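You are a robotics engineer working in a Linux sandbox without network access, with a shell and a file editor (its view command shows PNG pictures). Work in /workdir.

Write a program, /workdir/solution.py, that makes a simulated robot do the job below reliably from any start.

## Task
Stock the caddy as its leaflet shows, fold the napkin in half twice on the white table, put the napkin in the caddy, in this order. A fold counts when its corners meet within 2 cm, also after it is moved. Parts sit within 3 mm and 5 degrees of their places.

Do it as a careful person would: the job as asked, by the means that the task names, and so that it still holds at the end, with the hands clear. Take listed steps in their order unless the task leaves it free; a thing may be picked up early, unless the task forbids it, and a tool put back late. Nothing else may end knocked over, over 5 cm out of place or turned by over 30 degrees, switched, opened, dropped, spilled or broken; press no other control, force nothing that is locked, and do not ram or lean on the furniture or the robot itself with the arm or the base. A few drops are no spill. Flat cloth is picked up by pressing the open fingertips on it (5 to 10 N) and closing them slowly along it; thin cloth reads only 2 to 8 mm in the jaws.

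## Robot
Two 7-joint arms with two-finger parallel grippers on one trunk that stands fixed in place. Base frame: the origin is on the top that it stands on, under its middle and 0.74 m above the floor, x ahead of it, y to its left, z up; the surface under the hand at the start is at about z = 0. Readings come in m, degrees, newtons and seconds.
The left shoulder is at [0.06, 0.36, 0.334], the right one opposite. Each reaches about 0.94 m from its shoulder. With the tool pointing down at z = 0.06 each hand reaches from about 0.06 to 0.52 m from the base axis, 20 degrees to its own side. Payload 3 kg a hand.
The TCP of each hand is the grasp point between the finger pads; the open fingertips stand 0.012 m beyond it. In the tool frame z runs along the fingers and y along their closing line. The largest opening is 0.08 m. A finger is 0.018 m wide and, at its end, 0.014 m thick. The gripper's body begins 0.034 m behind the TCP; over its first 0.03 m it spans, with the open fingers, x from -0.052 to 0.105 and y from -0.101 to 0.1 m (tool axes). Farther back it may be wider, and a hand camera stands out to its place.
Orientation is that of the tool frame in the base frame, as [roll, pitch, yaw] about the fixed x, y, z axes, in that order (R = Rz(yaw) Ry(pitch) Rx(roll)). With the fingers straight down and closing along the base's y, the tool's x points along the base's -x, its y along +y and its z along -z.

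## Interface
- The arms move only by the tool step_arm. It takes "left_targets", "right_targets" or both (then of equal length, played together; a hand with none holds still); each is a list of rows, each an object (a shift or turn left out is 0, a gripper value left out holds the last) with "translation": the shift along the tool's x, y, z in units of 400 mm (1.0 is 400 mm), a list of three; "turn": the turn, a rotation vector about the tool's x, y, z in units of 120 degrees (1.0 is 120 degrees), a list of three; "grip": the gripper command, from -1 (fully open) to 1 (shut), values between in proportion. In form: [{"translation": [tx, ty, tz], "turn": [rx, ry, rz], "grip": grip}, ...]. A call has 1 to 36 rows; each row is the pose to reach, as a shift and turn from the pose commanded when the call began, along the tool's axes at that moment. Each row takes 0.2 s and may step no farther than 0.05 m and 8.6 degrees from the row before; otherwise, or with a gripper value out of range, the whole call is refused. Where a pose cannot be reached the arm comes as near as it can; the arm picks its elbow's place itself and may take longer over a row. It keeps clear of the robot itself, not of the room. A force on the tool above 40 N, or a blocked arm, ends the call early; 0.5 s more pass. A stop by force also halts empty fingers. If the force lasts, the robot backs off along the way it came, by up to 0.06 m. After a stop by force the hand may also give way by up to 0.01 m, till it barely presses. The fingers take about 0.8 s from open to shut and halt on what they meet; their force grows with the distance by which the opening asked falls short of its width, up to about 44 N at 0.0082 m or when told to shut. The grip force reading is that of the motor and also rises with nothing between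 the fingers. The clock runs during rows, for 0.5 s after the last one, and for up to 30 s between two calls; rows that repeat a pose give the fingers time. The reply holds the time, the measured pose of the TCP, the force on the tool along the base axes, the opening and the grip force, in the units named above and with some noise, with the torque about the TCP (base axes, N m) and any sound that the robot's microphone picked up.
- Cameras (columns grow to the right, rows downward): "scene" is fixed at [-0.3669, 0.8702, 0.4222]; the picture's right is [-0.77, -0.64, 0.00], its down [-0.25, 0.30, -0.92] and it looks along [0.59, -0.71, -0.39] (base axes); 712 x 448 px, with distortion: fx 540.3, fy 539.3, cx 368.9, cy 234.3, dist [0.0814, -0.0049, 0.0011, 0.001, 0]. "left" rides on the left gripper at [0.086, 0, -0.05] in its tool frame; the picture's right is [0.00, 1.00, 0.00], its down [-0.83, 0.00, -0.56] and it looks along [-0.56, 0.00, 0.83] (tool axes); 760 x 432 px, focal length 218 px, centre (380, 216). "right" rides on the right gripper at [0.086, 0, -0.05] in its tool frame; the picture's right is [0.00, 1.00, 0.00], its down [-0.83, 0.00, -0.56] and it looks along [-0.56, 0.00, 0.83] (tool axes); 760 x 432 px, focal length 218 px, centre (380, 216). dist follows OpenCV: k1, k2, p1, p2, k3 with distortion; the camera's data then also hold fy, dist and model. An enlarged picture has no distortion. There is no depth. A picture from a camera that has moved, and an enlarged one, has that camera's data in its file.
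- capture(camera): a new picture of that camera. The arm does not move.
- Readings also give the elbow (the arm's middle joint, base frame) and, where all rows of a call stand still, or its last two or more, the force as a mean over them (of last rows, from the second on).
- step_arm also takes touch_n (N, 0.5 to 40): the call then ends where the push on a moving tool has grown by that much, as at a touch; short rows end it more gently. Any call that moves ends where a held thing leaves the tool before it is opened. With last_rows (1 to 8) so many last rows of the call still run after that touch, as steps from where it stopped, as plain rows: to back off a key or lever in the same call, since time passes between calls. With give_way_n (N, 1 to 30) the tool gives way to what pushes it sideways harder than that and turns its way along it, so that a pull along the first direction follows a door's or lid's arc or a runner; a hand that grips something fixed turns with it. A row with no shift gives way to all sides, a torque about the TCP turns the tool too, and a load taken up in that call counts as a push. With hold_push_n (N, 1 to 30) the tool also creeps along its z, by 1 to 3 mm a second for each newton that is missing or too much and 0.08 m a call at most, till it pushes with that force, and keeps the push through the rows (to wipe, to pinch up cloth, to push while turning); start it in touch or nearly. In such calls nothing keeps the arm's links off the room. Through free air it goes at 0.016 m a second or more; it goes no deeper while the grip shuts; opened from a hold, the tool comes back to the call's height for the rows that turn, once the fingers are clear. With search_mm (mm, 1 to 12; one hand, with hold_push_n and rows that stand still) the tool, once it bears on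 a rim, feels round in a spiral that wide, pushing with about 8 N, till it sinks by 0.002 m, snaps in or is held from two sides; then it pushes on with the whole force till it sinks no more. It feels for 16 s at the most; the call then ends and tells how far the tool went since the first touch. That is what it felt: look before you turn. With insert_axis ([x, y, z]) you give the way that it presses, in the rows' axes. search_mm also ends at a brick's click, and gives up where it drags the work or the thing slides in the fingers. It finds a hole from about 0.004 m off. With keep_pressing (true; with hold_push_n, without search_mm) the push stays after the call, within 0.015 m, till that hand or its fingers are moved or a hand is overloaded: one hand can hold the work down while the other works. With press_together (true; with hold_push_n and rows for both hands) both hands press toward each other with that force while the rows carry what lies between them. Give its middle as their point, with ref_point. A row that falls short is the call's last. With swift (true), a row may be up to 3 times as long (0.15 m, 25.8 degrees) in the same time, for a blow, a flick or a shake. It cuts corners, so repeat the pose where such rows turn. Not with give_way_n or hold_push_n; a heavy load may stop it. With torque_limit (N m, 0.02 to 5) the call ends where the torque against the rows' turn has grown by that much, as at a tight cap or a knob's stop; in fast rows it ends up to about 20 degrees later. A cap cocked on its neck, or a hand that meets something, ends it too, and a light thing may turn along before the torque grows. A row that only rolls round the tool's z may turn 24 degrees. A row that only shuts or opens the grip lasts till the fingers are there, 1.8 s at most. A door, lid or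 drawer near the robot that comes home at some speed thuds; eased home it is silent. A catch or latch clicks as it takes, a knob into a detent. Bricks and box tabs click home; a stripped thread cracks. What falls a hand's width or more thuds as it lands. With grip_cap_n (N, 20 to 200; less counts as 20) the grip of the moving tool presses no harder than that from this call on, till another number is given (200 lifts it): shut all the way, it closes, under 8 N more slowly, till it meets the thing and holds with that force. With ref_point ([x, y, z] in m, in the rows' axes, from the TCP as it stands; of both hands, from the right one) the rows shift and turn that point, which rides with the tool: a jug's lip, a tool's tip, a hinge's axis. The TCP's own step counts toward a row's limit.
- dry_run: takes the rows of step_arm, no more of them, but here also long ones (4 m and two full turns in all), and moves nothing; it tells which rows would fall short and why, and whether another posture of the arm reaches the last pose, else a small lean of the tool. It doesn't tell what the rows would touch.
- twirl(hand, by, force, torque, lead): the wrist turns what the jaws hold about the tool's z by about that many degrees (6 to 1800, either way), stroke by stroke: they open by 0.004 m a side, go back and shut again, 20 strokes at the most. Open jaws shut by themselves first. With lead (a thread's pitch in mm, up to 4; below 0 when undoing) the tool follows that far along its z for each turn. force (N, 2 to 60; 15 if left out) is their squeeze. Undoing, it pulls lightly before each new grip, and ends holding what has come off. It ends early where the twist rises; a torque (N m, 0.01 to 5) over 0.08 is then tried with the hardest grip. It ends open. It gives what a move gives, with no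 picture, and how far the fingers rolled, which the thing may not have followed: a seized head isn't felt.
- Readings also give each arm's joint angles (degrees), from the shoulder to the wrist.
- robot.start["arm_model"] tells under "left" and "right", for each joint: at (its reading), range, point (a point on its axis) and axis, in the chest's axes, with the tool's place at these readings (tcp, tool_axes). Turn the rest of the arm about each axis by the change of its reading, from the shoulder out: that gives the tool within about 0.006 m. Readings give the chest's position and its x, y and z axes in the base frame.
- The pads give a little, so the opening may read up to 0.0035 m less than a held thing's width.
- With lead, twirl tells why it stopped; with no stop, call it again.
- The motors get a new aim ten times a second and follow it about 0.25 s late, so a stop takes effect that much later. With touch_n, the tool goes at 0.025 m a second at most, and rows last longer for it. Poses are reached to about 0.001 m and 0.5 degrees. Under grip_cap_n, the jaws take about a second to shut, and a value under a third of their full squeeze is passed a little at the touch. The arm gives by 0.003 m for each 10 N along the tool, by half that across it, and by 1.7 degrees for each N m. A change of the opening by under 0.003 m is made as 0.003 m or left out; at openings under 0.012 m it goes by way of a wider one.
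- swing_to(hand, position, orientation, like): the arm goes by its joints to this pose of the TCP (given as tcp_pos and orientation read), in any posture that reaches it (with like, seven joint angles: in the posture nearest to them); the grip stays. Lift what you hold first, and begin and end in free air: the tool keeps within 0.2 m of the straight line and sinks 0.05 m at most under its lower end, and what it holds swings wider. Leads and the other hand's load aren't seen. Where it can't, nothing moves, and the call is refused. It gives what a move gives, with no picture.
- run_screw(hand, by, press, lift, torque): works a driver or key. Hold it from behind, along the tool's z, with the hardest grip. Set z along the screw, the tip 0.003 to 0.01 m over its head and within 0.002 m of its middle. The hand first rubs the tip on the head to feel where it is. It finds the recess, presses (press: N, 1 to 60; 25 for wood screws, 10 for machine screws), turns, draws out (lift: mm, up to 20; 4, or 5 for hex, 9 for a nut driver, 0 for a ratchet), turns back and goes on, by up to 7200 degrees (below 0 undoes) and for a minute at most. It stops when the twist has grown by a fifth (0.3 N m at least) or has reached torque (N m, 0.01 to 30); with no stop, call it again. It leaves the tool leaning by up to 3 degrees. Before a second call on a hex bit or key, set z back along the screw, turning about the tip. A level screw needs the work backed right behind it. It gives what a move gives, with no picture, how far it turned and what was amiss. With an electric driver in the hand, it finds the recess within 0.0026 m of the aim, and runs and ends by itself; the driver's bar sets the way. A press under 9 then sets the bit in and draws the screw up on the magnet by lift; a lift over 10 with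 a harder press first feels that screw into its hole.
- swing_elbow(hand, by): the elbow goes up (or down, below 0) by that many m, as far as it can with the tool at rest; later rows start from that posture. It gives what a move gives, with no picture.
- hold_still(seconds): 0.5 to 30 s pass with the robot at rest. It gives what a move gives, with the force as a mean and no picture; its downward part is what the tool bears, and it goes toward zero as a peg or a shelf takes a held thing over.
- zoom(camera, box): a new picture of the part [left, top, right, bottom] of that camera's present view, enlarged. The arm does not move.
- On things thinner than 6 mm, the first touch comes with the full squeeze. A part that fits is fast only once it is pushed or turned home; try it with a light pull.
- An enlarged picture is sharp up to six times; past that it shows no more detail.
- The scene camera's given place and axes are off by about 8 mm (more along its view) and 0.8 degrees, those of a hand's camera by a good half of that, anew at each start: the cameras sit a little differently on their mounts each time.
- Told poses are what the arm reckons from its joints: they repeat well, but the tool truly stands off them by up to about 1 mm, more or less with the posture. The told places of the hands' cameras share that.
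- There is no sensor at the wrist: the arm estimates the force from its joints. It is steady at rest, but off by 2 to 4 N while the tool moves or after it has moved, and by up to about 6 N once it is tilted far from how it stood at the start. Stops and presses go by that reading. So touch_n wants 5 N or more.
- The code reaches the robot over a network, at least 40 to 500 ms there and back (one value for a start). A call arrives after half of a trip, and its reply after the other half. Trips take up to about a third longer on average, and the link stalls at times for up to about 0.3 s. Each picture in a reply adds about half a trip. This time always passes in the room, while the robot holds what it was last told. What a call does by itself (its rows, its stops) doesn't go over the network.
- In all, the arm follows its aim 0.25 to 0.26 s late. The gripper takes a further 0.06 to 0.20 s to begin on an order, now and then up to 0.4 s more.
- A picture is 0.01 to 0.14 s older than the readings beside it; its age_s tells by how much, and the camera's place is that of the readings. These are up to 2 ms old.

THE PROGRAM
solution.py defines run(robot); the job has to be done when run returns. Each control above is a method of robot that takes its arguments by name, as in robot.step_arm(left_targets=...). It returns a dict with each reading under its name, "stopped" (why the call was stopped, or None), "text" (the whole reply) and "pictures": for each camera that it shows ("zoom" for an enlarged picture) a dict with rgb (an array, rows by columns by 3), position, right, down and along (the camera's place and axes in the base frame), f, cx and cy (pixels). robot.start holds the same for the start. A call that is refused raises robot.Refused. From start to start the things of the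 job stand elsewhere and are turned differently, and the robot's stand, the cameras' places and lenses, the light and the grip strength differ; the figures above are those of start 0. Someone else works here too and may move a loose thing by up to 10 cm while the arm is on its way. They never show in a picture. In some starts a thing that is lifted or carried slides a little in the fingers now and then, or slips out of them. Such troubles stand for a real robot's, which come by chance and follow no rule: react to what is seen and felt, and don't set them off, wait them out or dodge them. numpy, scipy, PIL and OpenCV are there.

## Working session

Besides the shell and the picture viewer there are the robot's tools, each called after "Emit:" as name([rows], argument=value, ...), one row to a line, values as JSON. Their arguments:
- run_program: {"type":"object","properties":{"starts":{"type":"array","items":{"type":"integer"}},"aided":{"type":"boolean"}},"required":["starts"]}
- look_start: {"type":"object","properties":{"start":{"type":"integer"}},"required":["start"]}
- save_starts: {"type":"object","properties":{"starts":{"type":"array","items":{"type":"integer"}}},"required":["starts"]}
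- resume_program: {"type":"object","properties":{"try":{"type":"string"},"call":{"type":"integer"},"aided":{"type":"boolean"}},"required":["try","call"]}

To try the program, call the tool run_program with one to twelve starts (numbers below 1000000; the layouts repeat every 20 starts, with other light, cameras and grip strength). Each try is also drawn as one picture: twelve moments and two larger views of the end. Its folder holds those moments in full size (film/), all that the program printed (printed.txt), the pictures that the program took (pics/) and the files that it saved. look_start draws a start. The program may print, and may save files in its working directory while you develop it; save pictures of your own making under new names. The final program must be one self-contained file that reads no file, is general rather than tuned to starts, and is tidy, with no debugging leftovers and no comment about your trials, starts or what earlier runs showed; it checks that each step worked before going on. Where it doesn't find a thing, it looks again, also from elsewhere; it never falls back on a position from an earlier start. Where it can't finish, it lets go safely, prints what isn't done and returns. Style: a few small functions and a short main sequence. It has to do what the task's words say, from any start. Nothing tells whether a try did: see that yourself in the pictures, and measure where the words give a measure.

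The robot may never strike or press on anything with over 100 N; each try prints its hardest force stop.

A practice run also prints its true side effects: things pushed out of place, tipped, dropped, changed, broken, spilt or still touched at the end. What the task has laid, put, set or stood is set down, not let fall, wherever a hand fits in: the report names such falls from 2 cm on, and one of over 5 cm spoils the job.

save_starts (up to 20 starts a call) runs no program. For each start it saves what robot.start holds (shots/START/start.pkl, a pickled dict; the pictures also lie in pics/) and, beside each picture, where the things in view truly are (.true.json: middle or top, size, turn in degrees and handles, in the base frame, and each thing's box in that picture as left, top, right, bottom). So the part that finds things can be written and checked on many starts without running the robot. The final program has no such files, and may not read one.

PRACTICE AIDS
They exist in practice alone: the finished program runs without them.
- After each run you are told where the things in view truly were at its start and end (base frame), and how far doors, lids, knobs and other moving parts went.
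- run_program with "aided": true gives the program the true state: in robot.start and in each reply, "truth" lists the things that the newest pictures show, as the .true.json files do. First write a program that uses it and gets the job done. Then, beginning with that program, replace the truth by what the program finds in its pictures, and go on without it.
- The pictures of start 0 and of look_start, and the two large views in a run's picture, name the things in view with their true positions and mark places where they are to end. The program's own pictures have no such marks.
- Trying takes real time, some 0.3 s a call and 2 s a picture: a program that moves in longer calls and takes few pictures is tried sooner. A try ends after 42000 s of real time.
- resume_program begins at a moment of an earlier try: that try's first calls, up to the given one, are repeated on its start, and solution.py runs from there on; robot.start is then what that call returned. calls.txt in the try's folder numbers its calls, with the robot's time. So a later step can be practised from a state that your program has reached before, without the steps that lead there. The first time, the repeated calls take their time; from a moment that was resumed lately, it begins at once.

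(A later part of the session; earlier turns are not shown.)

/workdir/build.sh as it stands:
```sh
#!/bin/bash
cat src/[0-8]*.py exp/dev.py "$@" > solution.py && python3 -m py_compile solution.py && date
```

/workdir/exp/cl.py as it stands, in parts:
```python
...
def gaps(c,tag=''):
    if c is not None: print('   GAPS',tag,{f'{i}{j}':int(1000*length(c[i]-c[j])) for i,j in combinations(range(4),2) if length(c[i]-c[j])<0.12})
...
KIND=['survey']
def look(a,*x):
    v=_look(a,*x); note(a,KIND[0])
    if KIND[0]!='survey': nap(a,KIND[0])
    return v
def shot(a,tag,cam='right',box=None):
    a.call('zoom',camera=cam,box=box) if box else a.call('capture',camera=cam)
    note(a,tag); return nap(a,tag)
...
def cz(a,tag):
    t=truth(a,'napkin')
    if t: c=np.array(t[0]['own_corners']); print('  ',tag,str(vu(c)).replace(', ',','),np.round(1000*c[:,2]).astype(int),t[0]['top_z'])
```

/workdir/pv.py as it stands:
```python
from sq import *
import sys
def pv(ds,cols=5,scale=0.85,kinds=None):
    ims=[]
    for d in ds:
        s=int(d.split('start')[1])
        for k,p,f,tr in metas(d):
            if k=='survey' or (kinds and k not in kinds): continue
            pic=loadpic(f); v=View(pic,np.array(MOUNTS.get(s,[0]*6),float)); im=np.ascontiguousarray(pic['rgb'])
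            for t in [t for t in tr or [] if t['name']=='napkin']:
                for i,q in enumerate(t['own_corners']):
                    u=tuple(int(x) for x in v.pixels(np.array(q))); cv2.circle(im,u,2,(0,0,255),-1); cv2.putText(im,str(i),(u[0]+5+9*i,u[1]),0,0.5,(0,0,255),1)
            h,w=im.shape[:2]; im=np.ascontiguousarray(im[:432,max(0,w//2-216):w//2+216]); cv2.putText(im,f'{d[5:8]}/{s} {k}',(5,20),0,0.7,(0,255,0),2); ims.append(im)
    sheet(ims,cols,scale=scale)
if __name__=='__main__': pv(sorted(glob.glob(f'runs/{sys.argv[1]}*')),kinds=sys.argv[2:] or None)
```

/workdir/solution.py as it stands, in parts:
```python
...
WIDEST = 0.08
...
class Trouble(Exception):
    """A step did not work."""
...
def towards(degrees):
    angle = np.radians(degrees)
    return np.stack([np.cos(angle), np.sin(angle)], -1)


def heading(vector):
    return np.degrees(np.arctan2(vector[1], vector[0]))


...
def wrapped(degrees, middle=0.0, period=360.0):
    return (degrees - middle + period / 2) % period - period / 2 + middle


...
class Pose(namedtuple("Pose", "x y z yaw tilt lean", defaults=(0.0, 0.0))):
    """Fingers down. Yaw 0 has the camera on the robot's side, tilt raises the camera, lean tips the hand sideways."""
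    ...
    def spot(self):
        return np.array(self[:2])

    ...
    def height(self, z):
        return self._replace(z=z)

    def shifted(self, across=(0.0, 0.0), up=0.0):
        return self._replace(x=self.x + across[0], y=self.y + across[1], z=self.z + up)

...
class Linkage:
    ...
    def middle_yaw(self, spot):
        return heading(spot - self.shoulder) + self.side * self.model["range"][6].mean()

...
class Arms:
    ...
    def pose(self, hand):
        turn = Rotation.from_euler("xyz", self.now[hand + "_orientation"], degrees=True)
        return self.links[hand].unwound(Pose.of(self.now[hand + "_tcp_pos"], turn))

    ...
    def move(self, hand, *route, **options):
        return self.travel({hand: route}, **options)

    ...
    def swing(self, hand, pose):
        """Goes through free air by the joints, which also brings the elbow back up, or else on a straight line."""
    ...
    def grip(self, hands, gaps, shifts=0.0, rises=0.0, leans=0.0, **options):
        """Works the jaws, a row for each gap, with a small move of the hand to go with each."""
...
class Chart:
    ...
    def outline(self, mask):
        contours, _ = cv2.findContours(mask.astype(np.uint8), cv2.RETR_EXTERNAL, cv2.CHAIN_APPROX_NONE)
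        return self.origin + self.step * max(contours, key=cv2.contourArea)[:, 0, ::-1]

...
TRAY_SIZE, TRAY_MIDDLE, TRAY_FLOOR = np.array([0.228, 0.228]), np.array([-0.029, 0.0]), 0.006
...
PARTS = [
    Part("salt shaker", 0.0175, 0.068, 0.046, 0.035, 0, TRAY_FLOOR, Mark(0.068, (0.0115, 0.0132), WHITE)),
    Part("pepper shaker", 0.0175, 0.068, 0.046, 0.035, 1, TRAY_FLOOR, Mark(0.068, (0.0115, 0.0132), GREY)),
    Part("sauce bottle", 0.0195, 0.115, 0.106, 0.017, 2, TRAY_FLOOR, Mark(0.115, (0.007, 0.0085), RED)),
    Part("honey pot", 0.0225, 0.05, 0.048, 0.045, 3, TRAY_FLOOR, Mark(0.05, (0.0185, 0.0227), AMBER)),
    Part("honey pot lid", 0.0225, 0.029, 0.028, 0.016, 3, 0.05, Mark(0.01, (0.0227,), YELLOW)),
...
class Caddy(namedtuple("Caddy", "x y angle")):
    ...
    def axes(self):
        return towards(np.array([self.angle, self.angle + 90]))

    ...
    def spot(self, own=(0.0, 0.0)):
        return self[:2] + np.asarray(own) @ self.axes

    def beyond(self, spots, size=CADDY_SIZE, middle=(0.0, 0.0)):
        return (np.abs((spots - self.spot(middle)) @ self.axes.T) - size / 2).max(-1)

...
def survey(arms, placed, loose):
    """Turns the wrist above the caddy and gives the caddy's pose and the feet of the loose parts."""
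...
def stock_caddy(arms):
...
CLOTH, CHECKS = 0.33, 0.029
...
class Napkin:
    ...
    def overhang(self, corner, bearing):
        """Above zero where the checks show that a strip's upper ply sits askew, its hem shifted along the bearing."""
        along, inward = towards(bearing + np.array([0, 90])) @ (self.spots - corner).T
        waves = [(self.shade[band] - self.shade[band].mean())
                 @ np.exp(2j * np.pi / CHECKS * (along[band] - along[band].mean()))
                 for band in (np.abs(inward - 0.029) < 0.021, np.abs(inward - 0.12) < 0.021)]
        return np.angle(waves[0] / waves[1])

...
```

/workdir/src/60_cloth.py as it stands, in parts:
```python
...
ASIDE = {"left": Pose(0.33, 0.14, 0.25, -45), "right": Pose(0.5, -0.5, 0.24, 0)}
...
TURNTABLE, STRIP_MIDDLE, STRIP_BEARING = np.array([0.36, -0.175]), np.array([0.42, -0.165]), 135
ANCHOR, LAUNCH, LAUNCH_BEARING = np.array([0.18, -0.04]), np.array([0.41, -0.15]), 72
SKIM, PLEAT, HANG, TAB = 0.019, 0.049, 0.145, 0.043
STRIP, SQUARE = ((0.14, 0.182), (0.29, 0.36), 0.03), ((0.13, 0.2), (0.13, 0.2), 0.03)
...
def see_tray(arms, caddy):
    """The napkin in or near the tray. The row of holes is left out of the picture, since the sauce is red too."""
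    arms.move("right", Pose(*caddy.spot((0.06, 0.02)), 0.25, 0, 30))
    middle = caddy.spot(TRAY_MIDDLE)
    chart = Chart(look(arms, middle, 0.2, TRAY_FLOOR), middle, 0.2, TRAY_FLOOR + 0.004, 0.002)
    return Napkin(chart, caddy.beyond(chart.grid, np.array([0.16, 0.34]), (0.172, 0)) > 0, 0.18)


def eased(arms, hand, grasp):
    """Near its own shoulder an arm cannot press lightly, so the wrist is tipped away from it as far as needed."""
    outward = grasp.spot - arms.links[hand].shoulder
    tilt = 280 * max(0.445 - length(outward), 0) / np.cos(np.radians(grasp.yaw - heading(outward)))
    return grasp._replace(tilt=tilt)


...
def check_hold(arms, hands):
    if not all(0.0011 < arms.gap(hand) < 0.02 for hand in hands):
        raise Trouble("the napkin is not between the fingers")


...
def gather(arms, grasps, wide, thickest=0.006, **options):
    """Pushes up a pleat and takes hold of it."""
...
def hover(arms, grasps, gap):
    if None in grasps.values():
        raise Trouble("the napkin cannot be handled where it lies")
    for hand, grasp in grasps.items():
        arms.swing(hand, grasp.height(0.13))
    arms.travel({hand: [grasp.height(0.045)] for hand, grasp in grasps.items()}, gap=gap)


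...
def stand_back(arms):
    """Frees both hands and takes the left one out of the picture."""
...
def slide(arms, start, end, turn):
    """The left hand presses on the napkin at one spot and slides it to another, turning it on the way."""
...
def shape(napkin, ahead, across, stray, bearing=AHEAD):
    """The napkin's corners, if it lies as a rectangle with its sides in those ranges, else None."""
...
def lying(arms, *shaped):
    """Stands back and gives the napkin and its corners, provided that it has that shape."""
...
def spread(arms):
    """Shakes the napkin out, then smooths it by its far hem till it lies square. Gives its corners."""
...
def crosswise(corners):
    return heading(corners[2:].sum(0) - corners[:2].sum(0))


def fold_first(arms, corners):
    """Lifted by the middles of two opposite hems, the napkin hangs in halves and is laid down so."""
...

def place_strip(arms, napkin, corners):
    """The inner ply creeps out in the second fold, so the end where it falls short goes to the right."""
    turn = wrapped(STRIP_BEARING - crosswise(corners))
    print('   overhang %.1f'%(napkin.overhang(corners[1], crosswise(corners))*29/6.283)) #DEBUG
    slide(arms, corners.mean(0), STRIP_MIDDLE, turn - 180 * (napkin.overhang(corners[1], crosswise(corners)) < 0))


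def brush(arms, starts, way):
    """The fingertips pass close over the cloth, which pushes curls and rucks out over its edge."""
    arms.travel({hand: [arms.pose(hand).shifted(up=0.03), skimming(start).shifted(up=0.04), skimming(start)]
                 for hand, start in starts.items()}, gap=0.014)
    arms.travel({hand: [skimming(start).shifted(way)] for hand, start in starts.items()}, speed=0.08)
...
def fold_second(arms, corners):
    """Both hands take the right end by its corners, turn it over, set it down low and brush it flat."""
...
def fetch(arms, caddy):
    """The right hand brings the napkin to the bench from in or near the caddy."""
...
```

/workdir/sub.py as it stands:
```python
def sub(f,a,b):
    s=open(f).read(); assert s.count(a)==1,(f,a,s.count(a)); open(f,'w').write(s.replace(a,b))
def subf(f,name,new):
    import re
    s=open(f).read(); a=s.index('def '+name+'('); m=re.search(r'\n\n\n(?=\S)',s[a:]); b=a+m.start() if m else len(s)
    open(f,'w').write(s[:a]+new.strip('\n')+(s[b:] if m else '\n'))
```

```bash
cd /workdir && cat src/50_clothsight.py; for f in exp/dev.py exp/mounts.py exp/cl.py exp/e25.py exp/z2.py; do echo "#### $f"; cat $f | cut -c1-260; done
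```

```text
# ---------------------------------------------------------------- seeing the napkin

CLOTH, CHECKS = 0.33, 0.029
Edge = namedtuple("Edge", "spot inward merit")


class Napkin:
    """The checked cloth as it lies in a chart. Its outline runs anticlockwise."""

    def __init__(self, chart, within=True, faintest=0.09):
        red, yellow, _ = np.moveaxis(chart.shades, 2, 0)
        self.chart, dye = chart, within * (red - 0.6 * np.maximum(yellow, 0))
        patches, count = ndimage.label(closed(opened(dye > faintest, 1), 10))
        checks = ndimage.sum_labels(dye > 0.5, patches, np.arange(count + 1))
        if checks[1:].max(initial=0) < 1000:
            raise Trouble("the napkin is not in sight")
        self.mask = ndimage.binary_fill_holes(patches == 1 + checks[1:].argmax())
        self.outline = chart.outline(self.mask)
        self.spots, self.shade = chart.grid[self.mask], chart.logs[self.mask][:, 1]
        self.area, self.middle = len(self.spots) * chart.step ** 2, self.spots.mean(0)
        self.heaped = self.area < 0.53 * CLOTH ** 2

    def nearest(self, spots):
        return self.outline[length(self.outline - spots[..., None, :]).argmin(-1)]

    def weave(self, spot, bearing):
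        """How clearly the checks near a spot run along and across the bearing, as they do along a hem."""
        near = length(self.spots - spot) < 0.045
        spots, shade = self.spots[near][::3], self.shade[near][::3]
        bearings = bearing + np.arange(-9, 10, 3)
        waves = [np.exp(2j * np.pi / CHECKS * spots @ towards(bearings + side).T) for side in (0, 90)]
        return np.abs((shade - shade.mean()) @ waves).min(0).max() / (len(shade) * shade.std())

    def tips(self):
        """The outline's sharp points. The merit is high at the cloth's own corners."""
        around = towards(np.arange(0, 360, 5)) * np.array([0.02, 0.028, 0.036])[:, None, None]
        covered = self.chart.read(self.mask, self.outline[:, None, None] + around)
        angles = 360 * covered.mean((1, 2))
        tips = []
        for index in np.argsort(angles)[:np.sum(angles < 150)]:
            spot, inward = self.outline[index], heading(around[covered[index]].sum(0))
            if all(length(spot - tip.spot) > 0.03 for tip in tips):
                tips.append(Edge(spot, inward, self.weave(spot, inward + 45) - abs(angles[index] - 88) / 150))
        return tips

    def edges(self):
        """Spots all along the outline. The merit is high at hems and low at folds."""
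        chords = np.roll(self.outline, -30, 0) - np.roll(self.outline, 30, 0)
        return [Edge(spot, heading(chord) + 90, self.weave(spot, heading(chord)))
                for spot, chord in zip(self.outline[::8], chords[::8])]

    def sides(self):
        """Both ends of each straight stretch of the outline, the longest first."""
        ends = cv2.approxPolyDP(np.float32(self.outline), 0.025, True)[:, 0].astype(float)
        return sorted(zip(ends, np.roll(ends, -1, 0)), key=lambda side: -length(side[1] - side[0]))

    def overhang(self, corner, bearing):
        """Above zero where the checks show that a strip's upper ply sits askew, its hem shifted along the bearing."""
        along, inward = towards(bearing + np.array([0, 90])) @ (self.spots - corner).T
        waves = [(self.shade[band] - self.shade[band].mean())
                 @ np.exp(2j * np.pi / CHECKS * (along[band] - along[band].mean()))
                 for band in (np.abs(inward - 0.029) < 0.021, np.abs(inward - 0.12) < 0.021)]
        return np.angle(waves[0] / waves[1])

    def bears(self, grasp):
        """Whether both fingertips would stand on cloth."""
        pads = np.array(list(product((-0.007, 0.007), (-0.029, -0.02, 0.02, 0.029))))
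        return self.chart.read(self.mask, grasp.spot + pads @ towards(grasp.yaw + np.array([0, 90]))).all()

    def frame(self, bearing):
        """The corners where four lines along its edges meet, anticlockwise from the near right one."""
        middle, size, angle = cv2.minAreaRect(np.float32(self.outline))
        shares = (self.outline - middle) @ towards(np.array([angle, angle + 90])).T / size
        sectors = angle + heading(shares.T)
        lines = []
        for outward in wrapped(angle, bearing, 90) + np.array([180, 270, 0, 90]):
            edge = np.float32(1000 * self.outline[np.abs(wrapped(sectors - outward)) < 40])
            way, through = cv2.fitLine(edge, cv2.DIST_HUBER, 0, 0, 0).reshape(2, 2) / 1000
            lines.append(np.cross(at(through, 1), at(way, 0)))
        corners = np.cross(lines, np.roll(lines, -1, 0))
        return corners[:, :2] / corners[:, 2:]
#### exp/dev.py

import time, pickle
from itertools import combinations
np.set_printoptions(precision=4, suppress=True, linewidth=200)
LOG=[]
_call=Arms.call
STD=('time_s','left_','right_','chest','left j','right j')
def _dbg(self,name,**kw):
    if self.now['time_s']>CAP: raise RuntimeError('cap')
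    r=_call(self,name,**kw)
    LOG.append((name,kw,{k:v for k,v in self.now.items() if k not in('pictures','arm_model')}))
    if name in('step_arm','hold_still','swing_to','swing_elbow') and VERB:
        hs=[h for h in SIDE if h+'_targets' in kw or kw.get('hand')==h] or SIDE
        extra=' | '.join(l for l in r['text'].split('\n') if not l.startswith(STD))
        opt={k:v for k,v in kw.items() if 'targets' not in k and k not in('position','orientation','like','hand','insert_axis')}
        print(f"#{len(LOG)} t={r['time_s']}",*[f"{h[0]} {self.pose(h).place} {np.round(self.pose(h)[3:]).astype(int)} F{r[h+'_ft_force']} g{self.gap(h)}/{r[h+'_grasp_force']}" for h in hs],opt or '',extra[:170])
    return r
Arms.call=_dbg
VERB=False
Trouble.__init__=lambda s,m:(print('TROUBLE',m),Exception.__init__(s,m))[1]
CAP=200
def dump():
    pickle.dump(LOG,open('log.pkl','wb'))
def truth(arms,name):
    return [t for t in arms.now.get('truth',[]) if t['name']==name]
def run(robot):
    t=time.time()
    try: main(Arms(robot))
    except Exception as e:
        import traceback; print('EXC',repr(e),[(f.name,f.lineno) for f in traceback.extract_tb(e.__traceback__)])
    finally:
        dump(); print('real',time.time()-t, time.strftime('%H:%M:%S')); print('.\n'*3+' '*2500)
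KEYS= [(0.5487, -0.1106, 0.3148), (0.5551, -0.0698, 0.2702), (0.5526, -0.0891, 0.3403), (0.5119, -0.0772, 0.2455), (0.6273, -0.0347, 0.3399), (0.5533, -0.0859, 0.2898), (0.4854, -0.0008, 0.3099), (0.5508, -0.1007, 0.2924), (0.5492, -0.1087, 0.2578), (0.5919, -
def which(a):
    d=np.linalg.norm(np.array(KEYS)-a.pose('left').place,axis=1)
    return int(d.argmin()) if d.min()<0.002 else None
META=[]
def note(a,kind,part=None):
    META.append((len(LOG),kind,part,a.now.get('truth'))); pickle.dump(META,open('meta.pkl','wb'))

def P(*v): return np.array(v,float)
def nap(a):
    t=truth(a,'napkin')
    if t:
        c=np.array(t[0]['own_corners'])
        print('   napkin',t[0]['own_corners'],t[0]['lies_open'],t[0]['top_z'])
        return c
#### exp/mounts.py

MOUNTS={0: [-0.0002, 0.00117, 0.01656, 0.00115, -0.00339, -0.00244], 1: [0.00098, -0.00397, -0.00179, 0.00277, -0.00521, -0.00148], 2: [-0.0021, -0.00162, -0.00543, 0.00172, 0.00071, -0.00011], 3: [0.00231, -0.00021, -0.00252, 0.00878, -0.00437, -0.00299], 4: 

MOUNTS.update({12:[0.00065, -0.00185, 0.0048, 0.00883, -0.00079, 0.00068],13:[0.00184, 0.00114, -0.00088, -0.00113, 0.00024, -6e-05],14:[-0.00038, -0.00096, 0.00568, 0.00501, -0.00517, -0.00387],15:[-0.00583, -0.00076, 0.00024, -0.00092, 0.00075, -0.00062]})

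MOUNTS.update({16: [0.002, 0.00328, 0.00037, 0.00631, 0.00571, 0.0031], 17: [-0.00061, 0.00172, 0.00851, 0.0011, -0.00082, -0.00085], 18: [-0.00618, 7e-05, -0.00112, 0.00728, -0.00304, -0.00252], 19: [-0.00728, -0.00095, -0.00128, -0.00172, -0.00236, -0.00174]
#### exp/cl.py

def P(*v): return np.array(v,float)
def vu(p): return np.round(1000*(np.array(p)[...,:2]-BENCH)@BENCH_AXES.T).astype(int).tolist()
def nap(a,tag=''):
    t=truth(a,'napkin')
    if t:
        c=np.array(t[0]['own_corners'])
        print('   T',tag,vu(c),'z',np.round(c[:,2]*1000).astype(int),'open',t[0]['lies_open'],'top',t[0]['top_z'])
        return c
def gaps(c,tag=''):
    if c is not None: print('   GAPS',tag,{f'{i}{j}':int(1000*length(c[i]-c[j])) for i,j in combinations(range(4),2) if length(c[i]-c[j])<0.12})
_look=look
KIND=['survey']
def look(a,*x):
    v=_look(a,*x); note(a,KIND[0])
    if KIND[0]!='survey': nap(a,KIND[0])
    return v
def shot(a,tag,cam='right',box=None):
    a.call('zoom',camera=cam,box=box) if box else a.call('capture',camera=cam)
    note(a,tag); return nap(a,tag)
def corners(a):
    t=truth(a,'napkin'); return np.array(t[0]['own_corners']) if t else None
def draglay(a,h,d,drop,run,z1=0.02):
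    p=a.pose(h)
    return [p.height(drop+0.03).shifted(-0.02*d),p.height(drop+0.03).shifted((run-drop-0.05)*d),p.height(drop-0.02).shifted((run-drop+0.02)*d),p.height(0.035).shifted((run-0.025)*d),p.height(z1).shifted(run*d)]
def begin(a):
    s=which(a); a.mount=np.array(MOUNTS[s]); a.swing('left',ASIDE['left']); return s

def cz(a,tag):
    t=truth(a,'napkin')
    if t: c=np.array(t[0]['own_corners']); print('  ',tag,str(vu(c)).replace(', ',','),np.round(1000*c[:,2]).astype(int),t[0]['top_z'])
#### exp/e25.py
def close(a,q,k):
    KIND[0]=k; look(a,q.mean(0),0.13,0); gaps(corners(a),k); KIND[0]='spread'
def main(a):
    global CAP
    CAP=1100
    a.swing('left',ASIDE['left'])
    caddy=stock_caddy(a); a.move('right',a.pose('right').height(0.22),gap=WIDEST); print('MOUNT',a.mount.round(5).tolist(),caddy)
    for _ in range(8):
      try:
        KIND[0]='spread'; fold_first(a,spread(a)); KIND[0]='fold1'
        place_strip(a,*lying(a,*STRIP))
        fold_second(a,lying(a,*STRIP)[1]); KIND[0]='fold2'
        q=lying(a,*SQUARE)[1]; close(a,q,'close2')
        slide(a,q.mean(0),LAUNCH,wrapped(LAUNCH_BEARING-crosswise(q))); stand_back(a)
        KIND[0]='survey'; caddy=survey(a,PARTS,[])[0]; print('CADDY',caddy,a.mount.round(5).tolist()); KIND[0]='fold3'
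        stow(a,lying(a,*SQUARE,LAUNCH_BEARING-90)[1],caddy); KIND[0]='tray'
        n=see_tray(a,caddy); gaps(corners(a),'TRAY'); q=shape(n,*SQUARE,caddy.angle); print('TIME',a.now['time_s'],None if q is None else caddy.beyond(q,TRAY_SIZE,TRAY_MIDDLE))
        KIND[0]='fetch'; fetch(a,caddy)
      except Trouble:
        if a.pose('right').y<-0.35 and a.pose('right').z<0.2: a.grip(['right'],[0.04]); a.move('right',a.pose('right').height(0.25))
_see=see_napkin
def see_napkin(a):
    n=_see(a); print("   A%.2f"%(n.area/CLOTH**2))
    if KIND[0]!='spread': cz(a,KIND[0]); gaps(corners(a))
    return n
#### exp/z2.py
def report(a,tag):
    cz(a,tag); gaps(corners(a),tag)
def stow_d(arms, corners, caddy):
    tip=corners[corners[:,1].argmin()]; inward = heading(corners.mean(0)-tip)
    g={"right": eased(arms, "right", Pose(*(tip + DEPTH * towards(inward)), 0, inward))}
    hover(arms,g,W); gather(arms,g,W,0.014)
    shot(arms,'pinch3'); report(arms,'pinch')
    def station(x,y,z,yaw,tilt,lean): return Pose(*caddy.spot(TRAY_MIDDLE + (x,y)), z, caddy.angle + yaw, tilt, lean)
    arms.move("right", arms.pose("right").height(0.025), station(0.025,0.24,0.03,82,10,10), station(0.016,0.17,HIGH,82,10,10), speed=0.07)
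    check_hold(arms, ["right"]); shot(arms,'gate'); report(arms,'gate')
    arms.move("right", station(0.003,0.04,HIGH,78,15,10), station(-0.02,-0.06,0.04,62,20,10), speed=0.07); shot(arms,'over'); report(arms,'over')
    arms.move("right", station(-0.07,-0.074,0.028,45,20,5), speed=0.06); shot(arms,'in'); report(arms,'in')
    arms.grip(["right"],[0.02,0.04],rises=[0.001,0.003])
    report(arms,'open')
    arms.move("right", arms.pose("right").shifted(up=0.05), Pose(*caddy.spot(),0.2,30,20,5))
def main(a):
    global CAP
    CAP=1e9
    a.mount=np.array([0.00318, 0.00478, -0.00572, 0.00089, -0.00144, -0.00059]); caddy=Caddy(0.3566,-0.517,-0.72); KIND[0]='fold2'
    q=lying(a,*SQUARE)[1]
    slide(a,q.mean(0),np.array([0.385,-0.01]),wrapped(80-heading(q.mean(0)-q[1]))); KIND[0]='fold3'
    stow_d(a,lying(a,*SQUARE)[1],caddy); KIND[0]='tray'
    n=see_tray(a,caddy); report(a,'TRAY'); q=shape(n,*SQUARE,caddy.angle); print('TIME',a.now['time_s'],None if q is None else caddy.beyond(q,TRAY_SIZE,TRAY_MIDDLE))
```

```bash
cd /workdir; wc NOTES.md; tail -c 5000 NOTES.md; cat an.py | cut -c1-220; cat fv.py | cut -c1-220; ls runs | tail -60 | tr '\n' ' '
```

```text
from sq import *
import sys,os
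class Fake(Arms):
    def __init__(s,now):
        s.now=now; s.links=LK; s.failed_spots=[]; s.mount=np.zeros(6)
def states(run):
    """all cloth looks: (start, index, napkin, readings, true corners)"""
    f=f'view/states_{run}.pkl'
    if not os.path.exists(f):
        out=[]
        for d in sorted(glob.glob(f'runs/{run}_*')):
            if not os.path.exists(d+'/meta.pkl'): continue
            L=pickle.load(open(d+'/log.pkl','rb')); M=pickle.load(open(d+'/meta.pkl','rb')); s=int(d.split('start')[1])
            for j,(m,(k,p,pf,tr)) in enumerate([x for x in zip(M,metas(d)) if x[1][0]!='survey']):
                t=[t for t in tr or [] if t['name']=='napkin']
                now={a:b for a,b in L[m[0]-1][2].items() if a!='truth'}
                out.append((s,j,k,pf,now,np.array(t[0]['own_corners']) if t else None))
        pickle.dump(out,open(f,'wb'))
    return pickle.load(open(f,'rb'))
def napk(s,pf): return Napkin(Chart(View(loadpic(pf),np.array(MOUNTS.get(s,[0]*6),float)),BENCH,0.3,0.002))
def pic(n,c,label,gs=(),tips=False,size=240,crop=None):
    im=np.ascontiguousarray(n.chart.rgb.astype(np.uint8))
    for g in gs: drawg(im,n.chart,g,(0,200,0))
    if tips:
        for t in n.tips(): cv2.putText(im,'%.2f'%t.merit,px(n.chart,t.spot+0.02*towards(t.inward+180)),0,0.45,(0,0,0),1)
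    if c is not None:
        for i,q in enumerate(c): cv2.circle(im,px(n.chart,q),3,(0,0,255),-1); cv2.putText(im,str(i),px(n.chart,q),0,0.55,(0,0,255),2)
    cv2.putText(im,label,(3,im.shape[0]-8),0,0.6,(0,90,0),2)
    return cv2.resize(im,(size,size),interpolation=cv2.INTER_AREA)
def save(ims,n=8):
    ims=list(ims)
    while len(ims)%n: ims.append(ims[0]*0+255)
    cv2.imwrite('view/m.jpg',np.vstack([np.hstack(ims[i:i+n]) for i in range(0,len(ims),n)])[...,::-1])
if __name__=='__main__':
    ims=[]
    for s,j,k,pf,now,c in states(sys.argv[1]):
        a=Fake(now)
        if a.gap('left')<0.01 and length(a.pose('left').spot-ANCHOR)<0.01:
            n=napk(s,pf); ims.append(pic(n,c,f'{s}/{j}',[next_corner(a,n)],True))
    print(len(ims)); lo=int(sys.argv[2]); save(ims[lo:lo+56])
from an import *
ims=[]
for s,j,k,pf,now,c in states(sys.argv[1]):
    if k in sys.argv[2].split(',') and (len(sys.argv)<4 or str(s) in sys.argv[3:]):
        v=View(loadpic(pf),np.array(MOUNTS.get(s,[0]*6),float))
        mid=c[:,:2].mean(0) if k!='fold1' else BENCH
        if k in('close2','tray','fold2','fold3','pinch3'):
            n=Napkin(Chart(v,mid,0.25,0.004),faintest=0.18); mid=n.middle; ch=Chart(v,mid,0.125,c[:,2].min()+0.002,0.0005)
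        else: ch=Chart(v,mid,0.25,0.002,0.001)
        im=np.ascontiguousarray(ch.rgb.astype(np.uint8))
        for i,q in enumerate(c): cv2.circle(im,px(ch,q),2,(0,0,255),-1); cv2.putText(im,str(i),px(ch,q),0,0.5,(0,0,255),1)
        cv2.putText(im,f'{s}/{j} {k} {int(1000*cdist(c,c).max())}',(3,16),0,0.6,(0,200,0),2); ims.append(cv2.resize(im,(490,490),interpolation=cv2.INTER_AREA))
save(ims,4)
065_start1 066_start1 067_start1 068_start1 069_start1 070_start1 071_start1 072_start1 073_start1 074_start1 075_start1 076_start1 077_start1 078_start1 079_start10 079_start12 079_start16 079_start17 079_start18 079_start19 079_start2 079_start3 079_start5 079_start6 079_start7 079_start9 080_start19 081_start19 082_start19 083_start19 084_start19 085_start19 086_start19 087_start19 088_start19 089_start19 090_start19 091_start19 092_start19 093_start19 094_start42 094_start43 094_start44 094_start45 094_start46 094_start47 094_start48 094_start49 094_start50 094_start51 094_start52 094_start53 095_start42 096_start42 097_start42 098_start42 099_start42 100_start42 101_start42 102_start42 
```

```bash
cd /workdir && cp -r src src_bak_ctx18 && cat sub.py && cat exp/z3.py | cut -c1-250 && cat runs/101_start42/printed.txt | cut -c1-200 | head -40; cat t3.py | cut -c1-200; cat p.sh
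```

```text
def sub(f,a,b):
    s=open(f).read(); assert s.count(a)==1,(f,a,s.count(a)); open(f,'w').write(s.replace(a,b))
def subf(f,name,new):
    import re
    s=open(f).read(); a=s.index('def '+name+'('); m=re.search(r'\n\n\n(?=\S)',s[a:]); b=a+m.start() if m else len(s)
    open(f,'w').write(s[:a]+new.strip('\n')+(s[b:] if m else '\n'))
def report(a,tag):
    cz(a,tag); gaps(corners(a),tag)
def stow_d(arms, corners, caddy):
    tip=corners[corners[:,1].argmin()]; inward = heading(corners.mean(0)-tip)
    g={"right": eased(arms, "right", Pose(*(tip + SIDEW * towards(inward-45) + DEPTH * towards(inward+45)), 0, inward-45))}
    hover(arms,g,W); gather(arms,g,W,0.014,pinning=PIN*towards(inward+45))
    shot(arms,'pinch3'); report(arms,'pinch')
    def station(x,y,z,yaw,tilt,lean): return Pose(*caddy.spot(TRAY_MIDDLE + (x,y)), z, caddy.angle + yaw, tilt, lean)
    arms.move("right", arms.pose("right").height(0.025), station(0.025,0.24,0.03,37,15,0), station(0.016,0.17,HIGH,37,18,0), speed=0.07)
    check_hold(arms, ["right"]); shot(arms,'gate'); report(arms,'gate')
    arms.move("right", station(0.003,0.04,HIGH,33,20,0), station(-0.025,-0.05,0.04,20,20,-4), speed=0.07); shot(arms,'over'); report(arms,'over')
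    arms.move("right", station(-0.072,-0.06,0.029,9,20,-8), speed=0.06); shot(arms,'in'); report(arms,'in')
    arms.grip(["right"],[0.02,0.04],rises=[0.001,0.003])
    report(arms,'open')
    arms.move("right", arms.pose("right").shifted(up=0.05), Pose(*caddy.spot(),0.2,0,20,0))
def main(a):
    global CAP
    CAP=1e9
    a.mount=np.array([0.00318, 0.00478, -0.00572, 0.00089, -0.00144, -0.00059]); caddy=Caddy(0.3566,-0.517,-0.72); KIND[0]='fold2'
    q=lying(a,*SQUARE)[1]
    slide(a,q.mean(0),np.array([0.385,-0.01]),wrapped(80-heading(q.mean(0)-q[1]))); KIND[0]='fold3'
    stow_d(a,lying(a,*SQUARE)[1],caddy); KIND[0]='tray'
    n=see_tray(a,caddy); report(a,'TRAY'); q=shape(n,*SQUARE,caddy.angle); print('TIME',a.now['time_s'],None if q is None else caddy.beyond(q,TRAY_SIZE,TRAY_MIDDLE))
   T fold2 [[-86, 109], [-86, 103], [-87, 100], [-82, 109]] z [1 1 5 2] open 0.27 top 0.015
   shape [171, 168, 164, 171] [7, 1, 2, 0] 5 dg -7
   slid [1, 32] [84, 93] -100
   T fold3 [[175, 166], [169, 167], [167, 169], [175, 163]] z [1 1 5 2] open 0.27 top 0.015
   shape [165, 164, 171, 171] [2, 1, 1, 6] 5 dg 7
   pinch ('right', [16, 39], 80, 14, 0.002, 35) 571
   T pinch3 [[171, 168], [166, 168], [161, 167], [170, 160]] z [1 1 5 2] open 0.26 top 0.023
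   pinch [[171,168],[166,168],[161,167],[170,160]] [1 1 5 2] 0.023
   GAPS pinch {'01': 4, '02': 10, '03': 7, '12': 5, '13': 8, '23': 11}
   T gate [[-8, -19], [-14, -18], [-17, -19], [-10, -26]] z [1 1 5 2] open 0.24 top 0.049
   gate [[-8,-19],[-14,-18],[-17,-19],[-10,-26]] [1 1 5 2] 0.049
   GAPS gate {'01': 5, '02': 10, '03': 7, '12': 5, '13': 9, '23': 10}
   T over [[-175, -193], [-179, -190], [-181, -195], [-176, -201]] z [32 31 31 28] open 0.24 top 0.035
   over [[-175,-193],[-179,-190],[-181,-195],[-176,-201]] [32 31 31 28] 0.035
   GAPS over {'01': 5, '02': 6, '03': 9, '12': 5, '13': 11, '23': 7}
   T in [[-186, -231], [-189, -227], [-197, -236], [-195, -241]] z [ 7  7 10  8] open 0.25 top 0.028
   in [[-186,-231],[-189,-227],[-197,-236],[-195,-241]] [ 7  7 10  8] 0.028
   GAPS in {'01': 5, '02': 11, '03': 13, '12': 11, '13': 14, '23': 6}
   open [[-187,-231],[-190,-227],[-199,-235],[-196,-240]] [ 7  7 11  8] 0.028
   GAPS open {'01': 5, '02': 13, '03': 13, '12': 12, '13': 14, '23': 6}
   T tray [[-187, -231], [-190, -227], [-199, -235], [-196, -240]] z [ 7  7 11  8] open 0.26 top 0.03
   TRAY [[-187,-231],[-190,-227],[-199,-235],[-196,-240]] [ 7  7 11  8] 0.03
   GAPS TRAY {'01': 5, '02': 13, '03': 13, '12': 12, '13': 14, '23': 6}
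   shape [159, 175, 167, 155] [2, 15, 2, 2] 10 dg 7
TIME 587.2 [-0.0127 -0.0283 -0.0269 -0.0059]
real 294.8496949672699 02:23:17
.
.
.
                                                                                                                                                                                                        
from sq import *
import sys
rows=[]
for s in sys.argv[2:]:
    ims=story(f'runs/{sys.argv[1]}_start{s}'); rows+=[cv2.resize(i,(195,195),interpolation=cv2.INTER_AREA) for i in ims]
    while len(rows)%10: rows.append(rows[0]*0+255)
cv2.imwrite('view/m.jpg',np.vstack([np.hstack(rows[i:i+10]) for i in range(0,len(rows),10)])[...,::-1])
#!/bin/bash
date; for d in runs/$1*; do echo $d; grep -E -v "^[. ]*$|^   T |side" $d/printed.txt | cut -c1-200; done; rm -f view/m.jpg; python3 pv.py "$@"
```

```bash
cd /workdir && python3 - <<'EOF'
from sub import *
f='src/60_cloth.py'
sub(f,'ANCHOR, LAUNCH, LAUNCH_BEARING = np.array([0.18, -0.04]), np.array([0.41, -0.15]), 72',
'''ANCHOR, LAUNCH, LAUNCH_BEARING = np.array([0.18, -0.04]), np.array([0.385, -0.01]), 80
# The right hand's way over the rim and into the tray's far corner, from the tray's middle and in the caddy's axes.
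TOW = [Pose(0.025, 0.24, 0.03, 82, 10, 10), Pose(0.016, 0.17, 0.05, 82, 10, 10), Pose(0.003, 0.04, 0.05, 78, 15, 10),
       Pose(-0.02, -0.06, 0.04, 62, 20, 10), Pose(-0.07, -0.074, 0.028, 52, 20, 5)]''')
subf(f,'place_strip','''
def place_strip(arms, napkin, corners):
    """The inner ply creeps out in the second fold, so the end where it falls short goes to the right.

    Tells whether that has turned the first crease away from the robot.
    """
    reverse = bool(napkin.overhang(corners[1], crosswise(corners)) < 0)
    print('   overhang %.1f'%(napkin.overhang(corners[1], crosswise(corners))*29/6.283)) #DEBUG
    slide(arms, corners.mean(0), STRIP_MIDDLE, wrapped(STRIP_BEARING - crosswise(corners)) - 180 * reverse)
    return reverse
''')
subf(f,'stow','''
def take_closed_corner(arms):
    """All plies are joined where the creases meet, so they follow a pull there without shifting on each other."""
    for depth in (0.031, 0.038, 0.034, 0.042):
        corners = lying(arms, *SQUARE)[1]
        tip = corners[corners[:, 1].argmin()]
        inward = heading(corners.mean(0) - tip)
        grasps = {"right": eased(arms, "right", Pose(*(tip + depth * towards(inward)), 0, inward))}
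        hover(arms, grasps, 0.052)
        with suppress(Trouble):
            return gather(arms, grasps, 0.052, 0.014)
    raise Trouble("the folded napkin could not be picked up")


def stow(arms, caddy):
    """Draws the folded napkin low over the caddy's rim into the tray."""
    take_closed_corner(arms)
    shot(arms,'pinch3'); report(arms,'pinch') #DEBUG
    route = [Pose(*caddy.spot(TRAY_MIDDLE + pose.spot), pose.z, caddy.angle + pose.yaw, *pose[4:]) for pose in TOW]
    arms.move("right", arms.pose("right").height(0.025), *route[:2], speed=0.07)
    check_hold(arms, ["right"])
    report(arms,'gate') #DEBUG
    arms.move("right", *route[2:], speed=0.07)
    report(arms,'in') #DEBUG
    arms.grip(["right"], [0.02, 0.04], rises=[0.001, 0.003])
    arms.move("right", arms.pose("right").shifted(up=0.05), Pose(*caddy.spot(), 0.2, 30, 20, 5))
''')
EOF
cat >> exp/cl.py <<'EOF'
def report(a,tag):
    cz(a,tag); gaps(corners(a),tag)
EOF
cat > exp/e26.py <<'EOF'
def around(a,spot,reach,k,z=0.17):
    old=KIND[0]; KIND[0]=k
    for turn in (120,0,-120):
        a.move('right',Pose(*spot,z,a.links['right'].middle_yaw(spot)+turn),speed=0.25); look(a,spot,reach,0.005)
    KIND[0]=old
def main(a):
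    global CAP
    CAP=1050
    a.swing('left',ASIDE['left'])
    caddy=stock_caddy(a); a.move('right',a.pose('right').height(0.22),gap=WIDEST); print('MOUNT',a.mount.round(5).tolist(),caddy)
    for _ in range(8):
      stowing=False
      try:
        KIND[0]='spread'; fold_first(a,spread(a)); KIND[0]='fold1'
        rev=place_strip(a,*lying(a,*STRIP)); KIND[0]='fold1b'
        q=lying(a,*STRIP)[1]; around(a,q.mean(0),0.19,'st1',0.2)
        fold_second(a,q); KIND[0]='fold2'
        q=lying(a,*SQUARE)[1]; around(a,q.mean(0),0.135,'st2')
        slide(a,q.mean(0),LAUNCH,wrapped(LAUNCH_BEARING-heading(q.mean(0)-q[int(rev)]))); stand_back(a)
        KIND[0]='survey'; caddy=survey(a,PARTS,[])[0]; print('CADDY',caddy,a.mount.round(5).tolist()); KIND[0]='fold3'
        stowing=True; stow(a,caddy); KIND[0]='tray'
        around(a,caddy.spot(TRAY_MIDDLE),0.15,'st3',0.19)
        n=see_tray(a,caddy); report(a,'TRAY'); q=shape(n,*SQUARE,caddy.angle); print('TIME',a.now['time_s'],None if q is None else caddy.beyond(q,TRAY_SIZE,TRAY_MIDDLE))
      except Trouble:
        if a.pose('right').y<-0.3 and a.pose('right').z<0.2: a.grip(['right'],[0.04]); a.move('right',a.pose('right').height(0.25))
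      if stowing:
        KIND[0]='fetch'
        for _ in range(3):
          try:
            stand_back(a)
            with suppress(Trouble):
                if see_napkin(a).outline[:,1].min()>-0.38: break
            fetch(a,caddy)
          except Trouble:
            if a.pose('right').y<-0.3 and a.pose('right').z<0.2: a.grip(['right'],[0.04]); a.move('right',a.pose('right').height(0.25))
_see=see_napkin
def see_napkin(a):
    n=_see(a); print("   A%.2f"%(n.area/CLOTH**2))
    if KIND[0]!='spread': report(a,KIND[0])
    return n
EOF
./build.sh exp/mounts.py exp/cl.py exp/e26.py && python3 names.py solution.py; cat t22.py | cut -c1-220; cat sq.py | cut -c1-200 | head -40
```

```text
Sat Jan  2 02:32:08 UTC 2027
unused draglay; unused begin; from an import *
caddy=Caddy(0.357,-0.52,0.); L=LK['right']; standing={p:caddy.seat(p) for p in PARTS}
def station(x,y,z,yaw,tilt,lean): return Pose(*caddy.spot(TRAY_MIDDLE + (x,y)), z, caddy.angle + yaw, tilt, lean)
g=eased(Fake({}),'right',Pose(*(np.array([.385,-.01])-0.087*towards(80)),0.014,80)); print(g); HIGH=.05
e=station(-0.07,-0.074,0.028,45,20,5)
tr=between([[g,g.height(.03),station(0.025,0.24,0.03,82,10,10), station(0.022,0.17,HIGH,82,10,10),station(0.01,0.04,HIGH,78,15,10), station(-0.02,-0.06,0.04,62,20,10),e,e.shifted(up=.05),Pose(*caddy.spot(),0.2,30,20,5),P
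j=L.easy_posture(g); lo,hi=L.model['range'].T
for p in tr:
    j=L.solve(j,p); hp=hand_points(0.04); print(np.round(p,3).tolist(),j.round(),np.minimum(j-lo,hi-j).min().round(),round(clearance(p,hp,caddy,standing),4))
from viz import *
def seq(d,kinds=None,sel=slice(None),reach=0.3,step=0.002,mid=(0.38,-0.135)):
    ims=[]
    for k,p,f,tr in [m for m in metas(d) if m[0]!='survey' and (kinds is None or m[0] in kinds)][sel]:
        v=View(loadpic(f),np.zeros(6)); c=Chart(v,mid,reach,0.002,step)
        im=np.ascontiguousarray(c.rgb.astype(np.uint8))
        for t in [t for t in tr or [] if t['name']=='napkin']:
            for i,q in enumerate(t['own_corners']):
                cv2.circle(im,px(c,q),3,(0,0,255),1); cv2.putText(im,str(i),px(c,q),0,0.45,(0,0,255),1)
        cv2.putText(im,d.split('_')[-1]+' '+f.split('/')[-1][:3]+' '+k,(3,12),0,0.4,(0,255,0),1); ims.append(im)
    return ims
def drawg(im,c,g,col):
    if g is None: return
    a,b=towards(g.yaw+90)*0.03,towards(g.yaw+180)*0.025
    cv2.line(im,px(c,g.spot-a),px(c,g.spot+a),col,5); cv2.line(im,px(c,g.spot),px(c,g.spot+b),col,2)
def napof(d,i,s=None):
    k,p,f,tr=[m for m in metas(d) if m[0]!='survey'][i]
    return Napkin(Chart(View(loadpic(f),np.array(MOUNTS.get(int(d.split('start')[1]),[0]*6),float)),BENCH,0.3,0.002))
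def pinches(d):
    L=pickle.load(open(d+'/log.pkl','rb')); out=[]
    for i,(n,kw,now) in enumerate(L):
        if n=='step_arm' and kw.get('hold_push_n')==8:
            b=L[i-1][2]
            for h in SIDE:
                if h+'_targets' in kw:
                    yaw=(Rotation.from_euler('xyz',b[h+'_orientation'],degrees=True)*FLIP).as_euler('xyz',degrees=True)[2]
                    out.append((i,h,Pose(*b[h+'_tcp_pos'],yaw),now[h+'_finger_gap']))
    return out
def story(d,kinds=('spread','fold1','fold2','carry'),reach=0.28,step=0.002,mid=(0.36,-0.135)):
    M=[m for m in pickle.load(open(d+'/meta.pkl','rb'))]; ms=[(a[0],)+b for a,b in zip(M,metas(d)) if b[0] in kinds]; P=pinches(d); ims=[]
    for j,(n,k,p,f,tr) in enumerate(ms):
        c=Chart(View(loadpic(f),np.array(MOUNTS.get(int(d.split('start')[1]),[0]*6),float)),mid,reach,0.002,step)
        im=np.ascontiguousarray(c.rgb.astype(np.uint8)); nx=ms[j+1][0] if j+1<len(ms) else 1e9
        for i,h,g,gap in P:
            if n<=i<nx:
                a=towards(g.yaw+90)*0.03; cv2.line(im,px(c,g.spot-a),px(c,g.spot+a),(0,200,0) if gap>0.0011 else (0,0,0),3)
        for t in [t for t in tr or [] if t['name']=='napkin']:
            for i,q in enumerate(t['own_corners']):
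                cv2.circle(im,px(c,q),3,(0,0,255),-1); cv2.putText(im,str(i),px(c,q),0,0.55,(0,0,255),2)
        cv2.putText(im,d.split('start')[-1]+' '+k,(3,16),0,0.6,(0,0,0),2); ims.append(im)
```

```bash
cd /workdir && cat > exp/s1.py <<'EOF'
def main(a):
    global CAP
    CAP=600
    a.swing('left',ASIDE['left'])
    caddy=stock_caddy(a); a.move('right',a.pose('right').height(0.22),gap=WIDEST); print('MOUNT',a.mount.round(5).tolist(),caddy,a.now['time_s'])
EOF
./build.sh exp/mounts.py exp/cl.py exp/s1.py
```

```text
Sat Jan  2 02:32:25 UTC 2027
```

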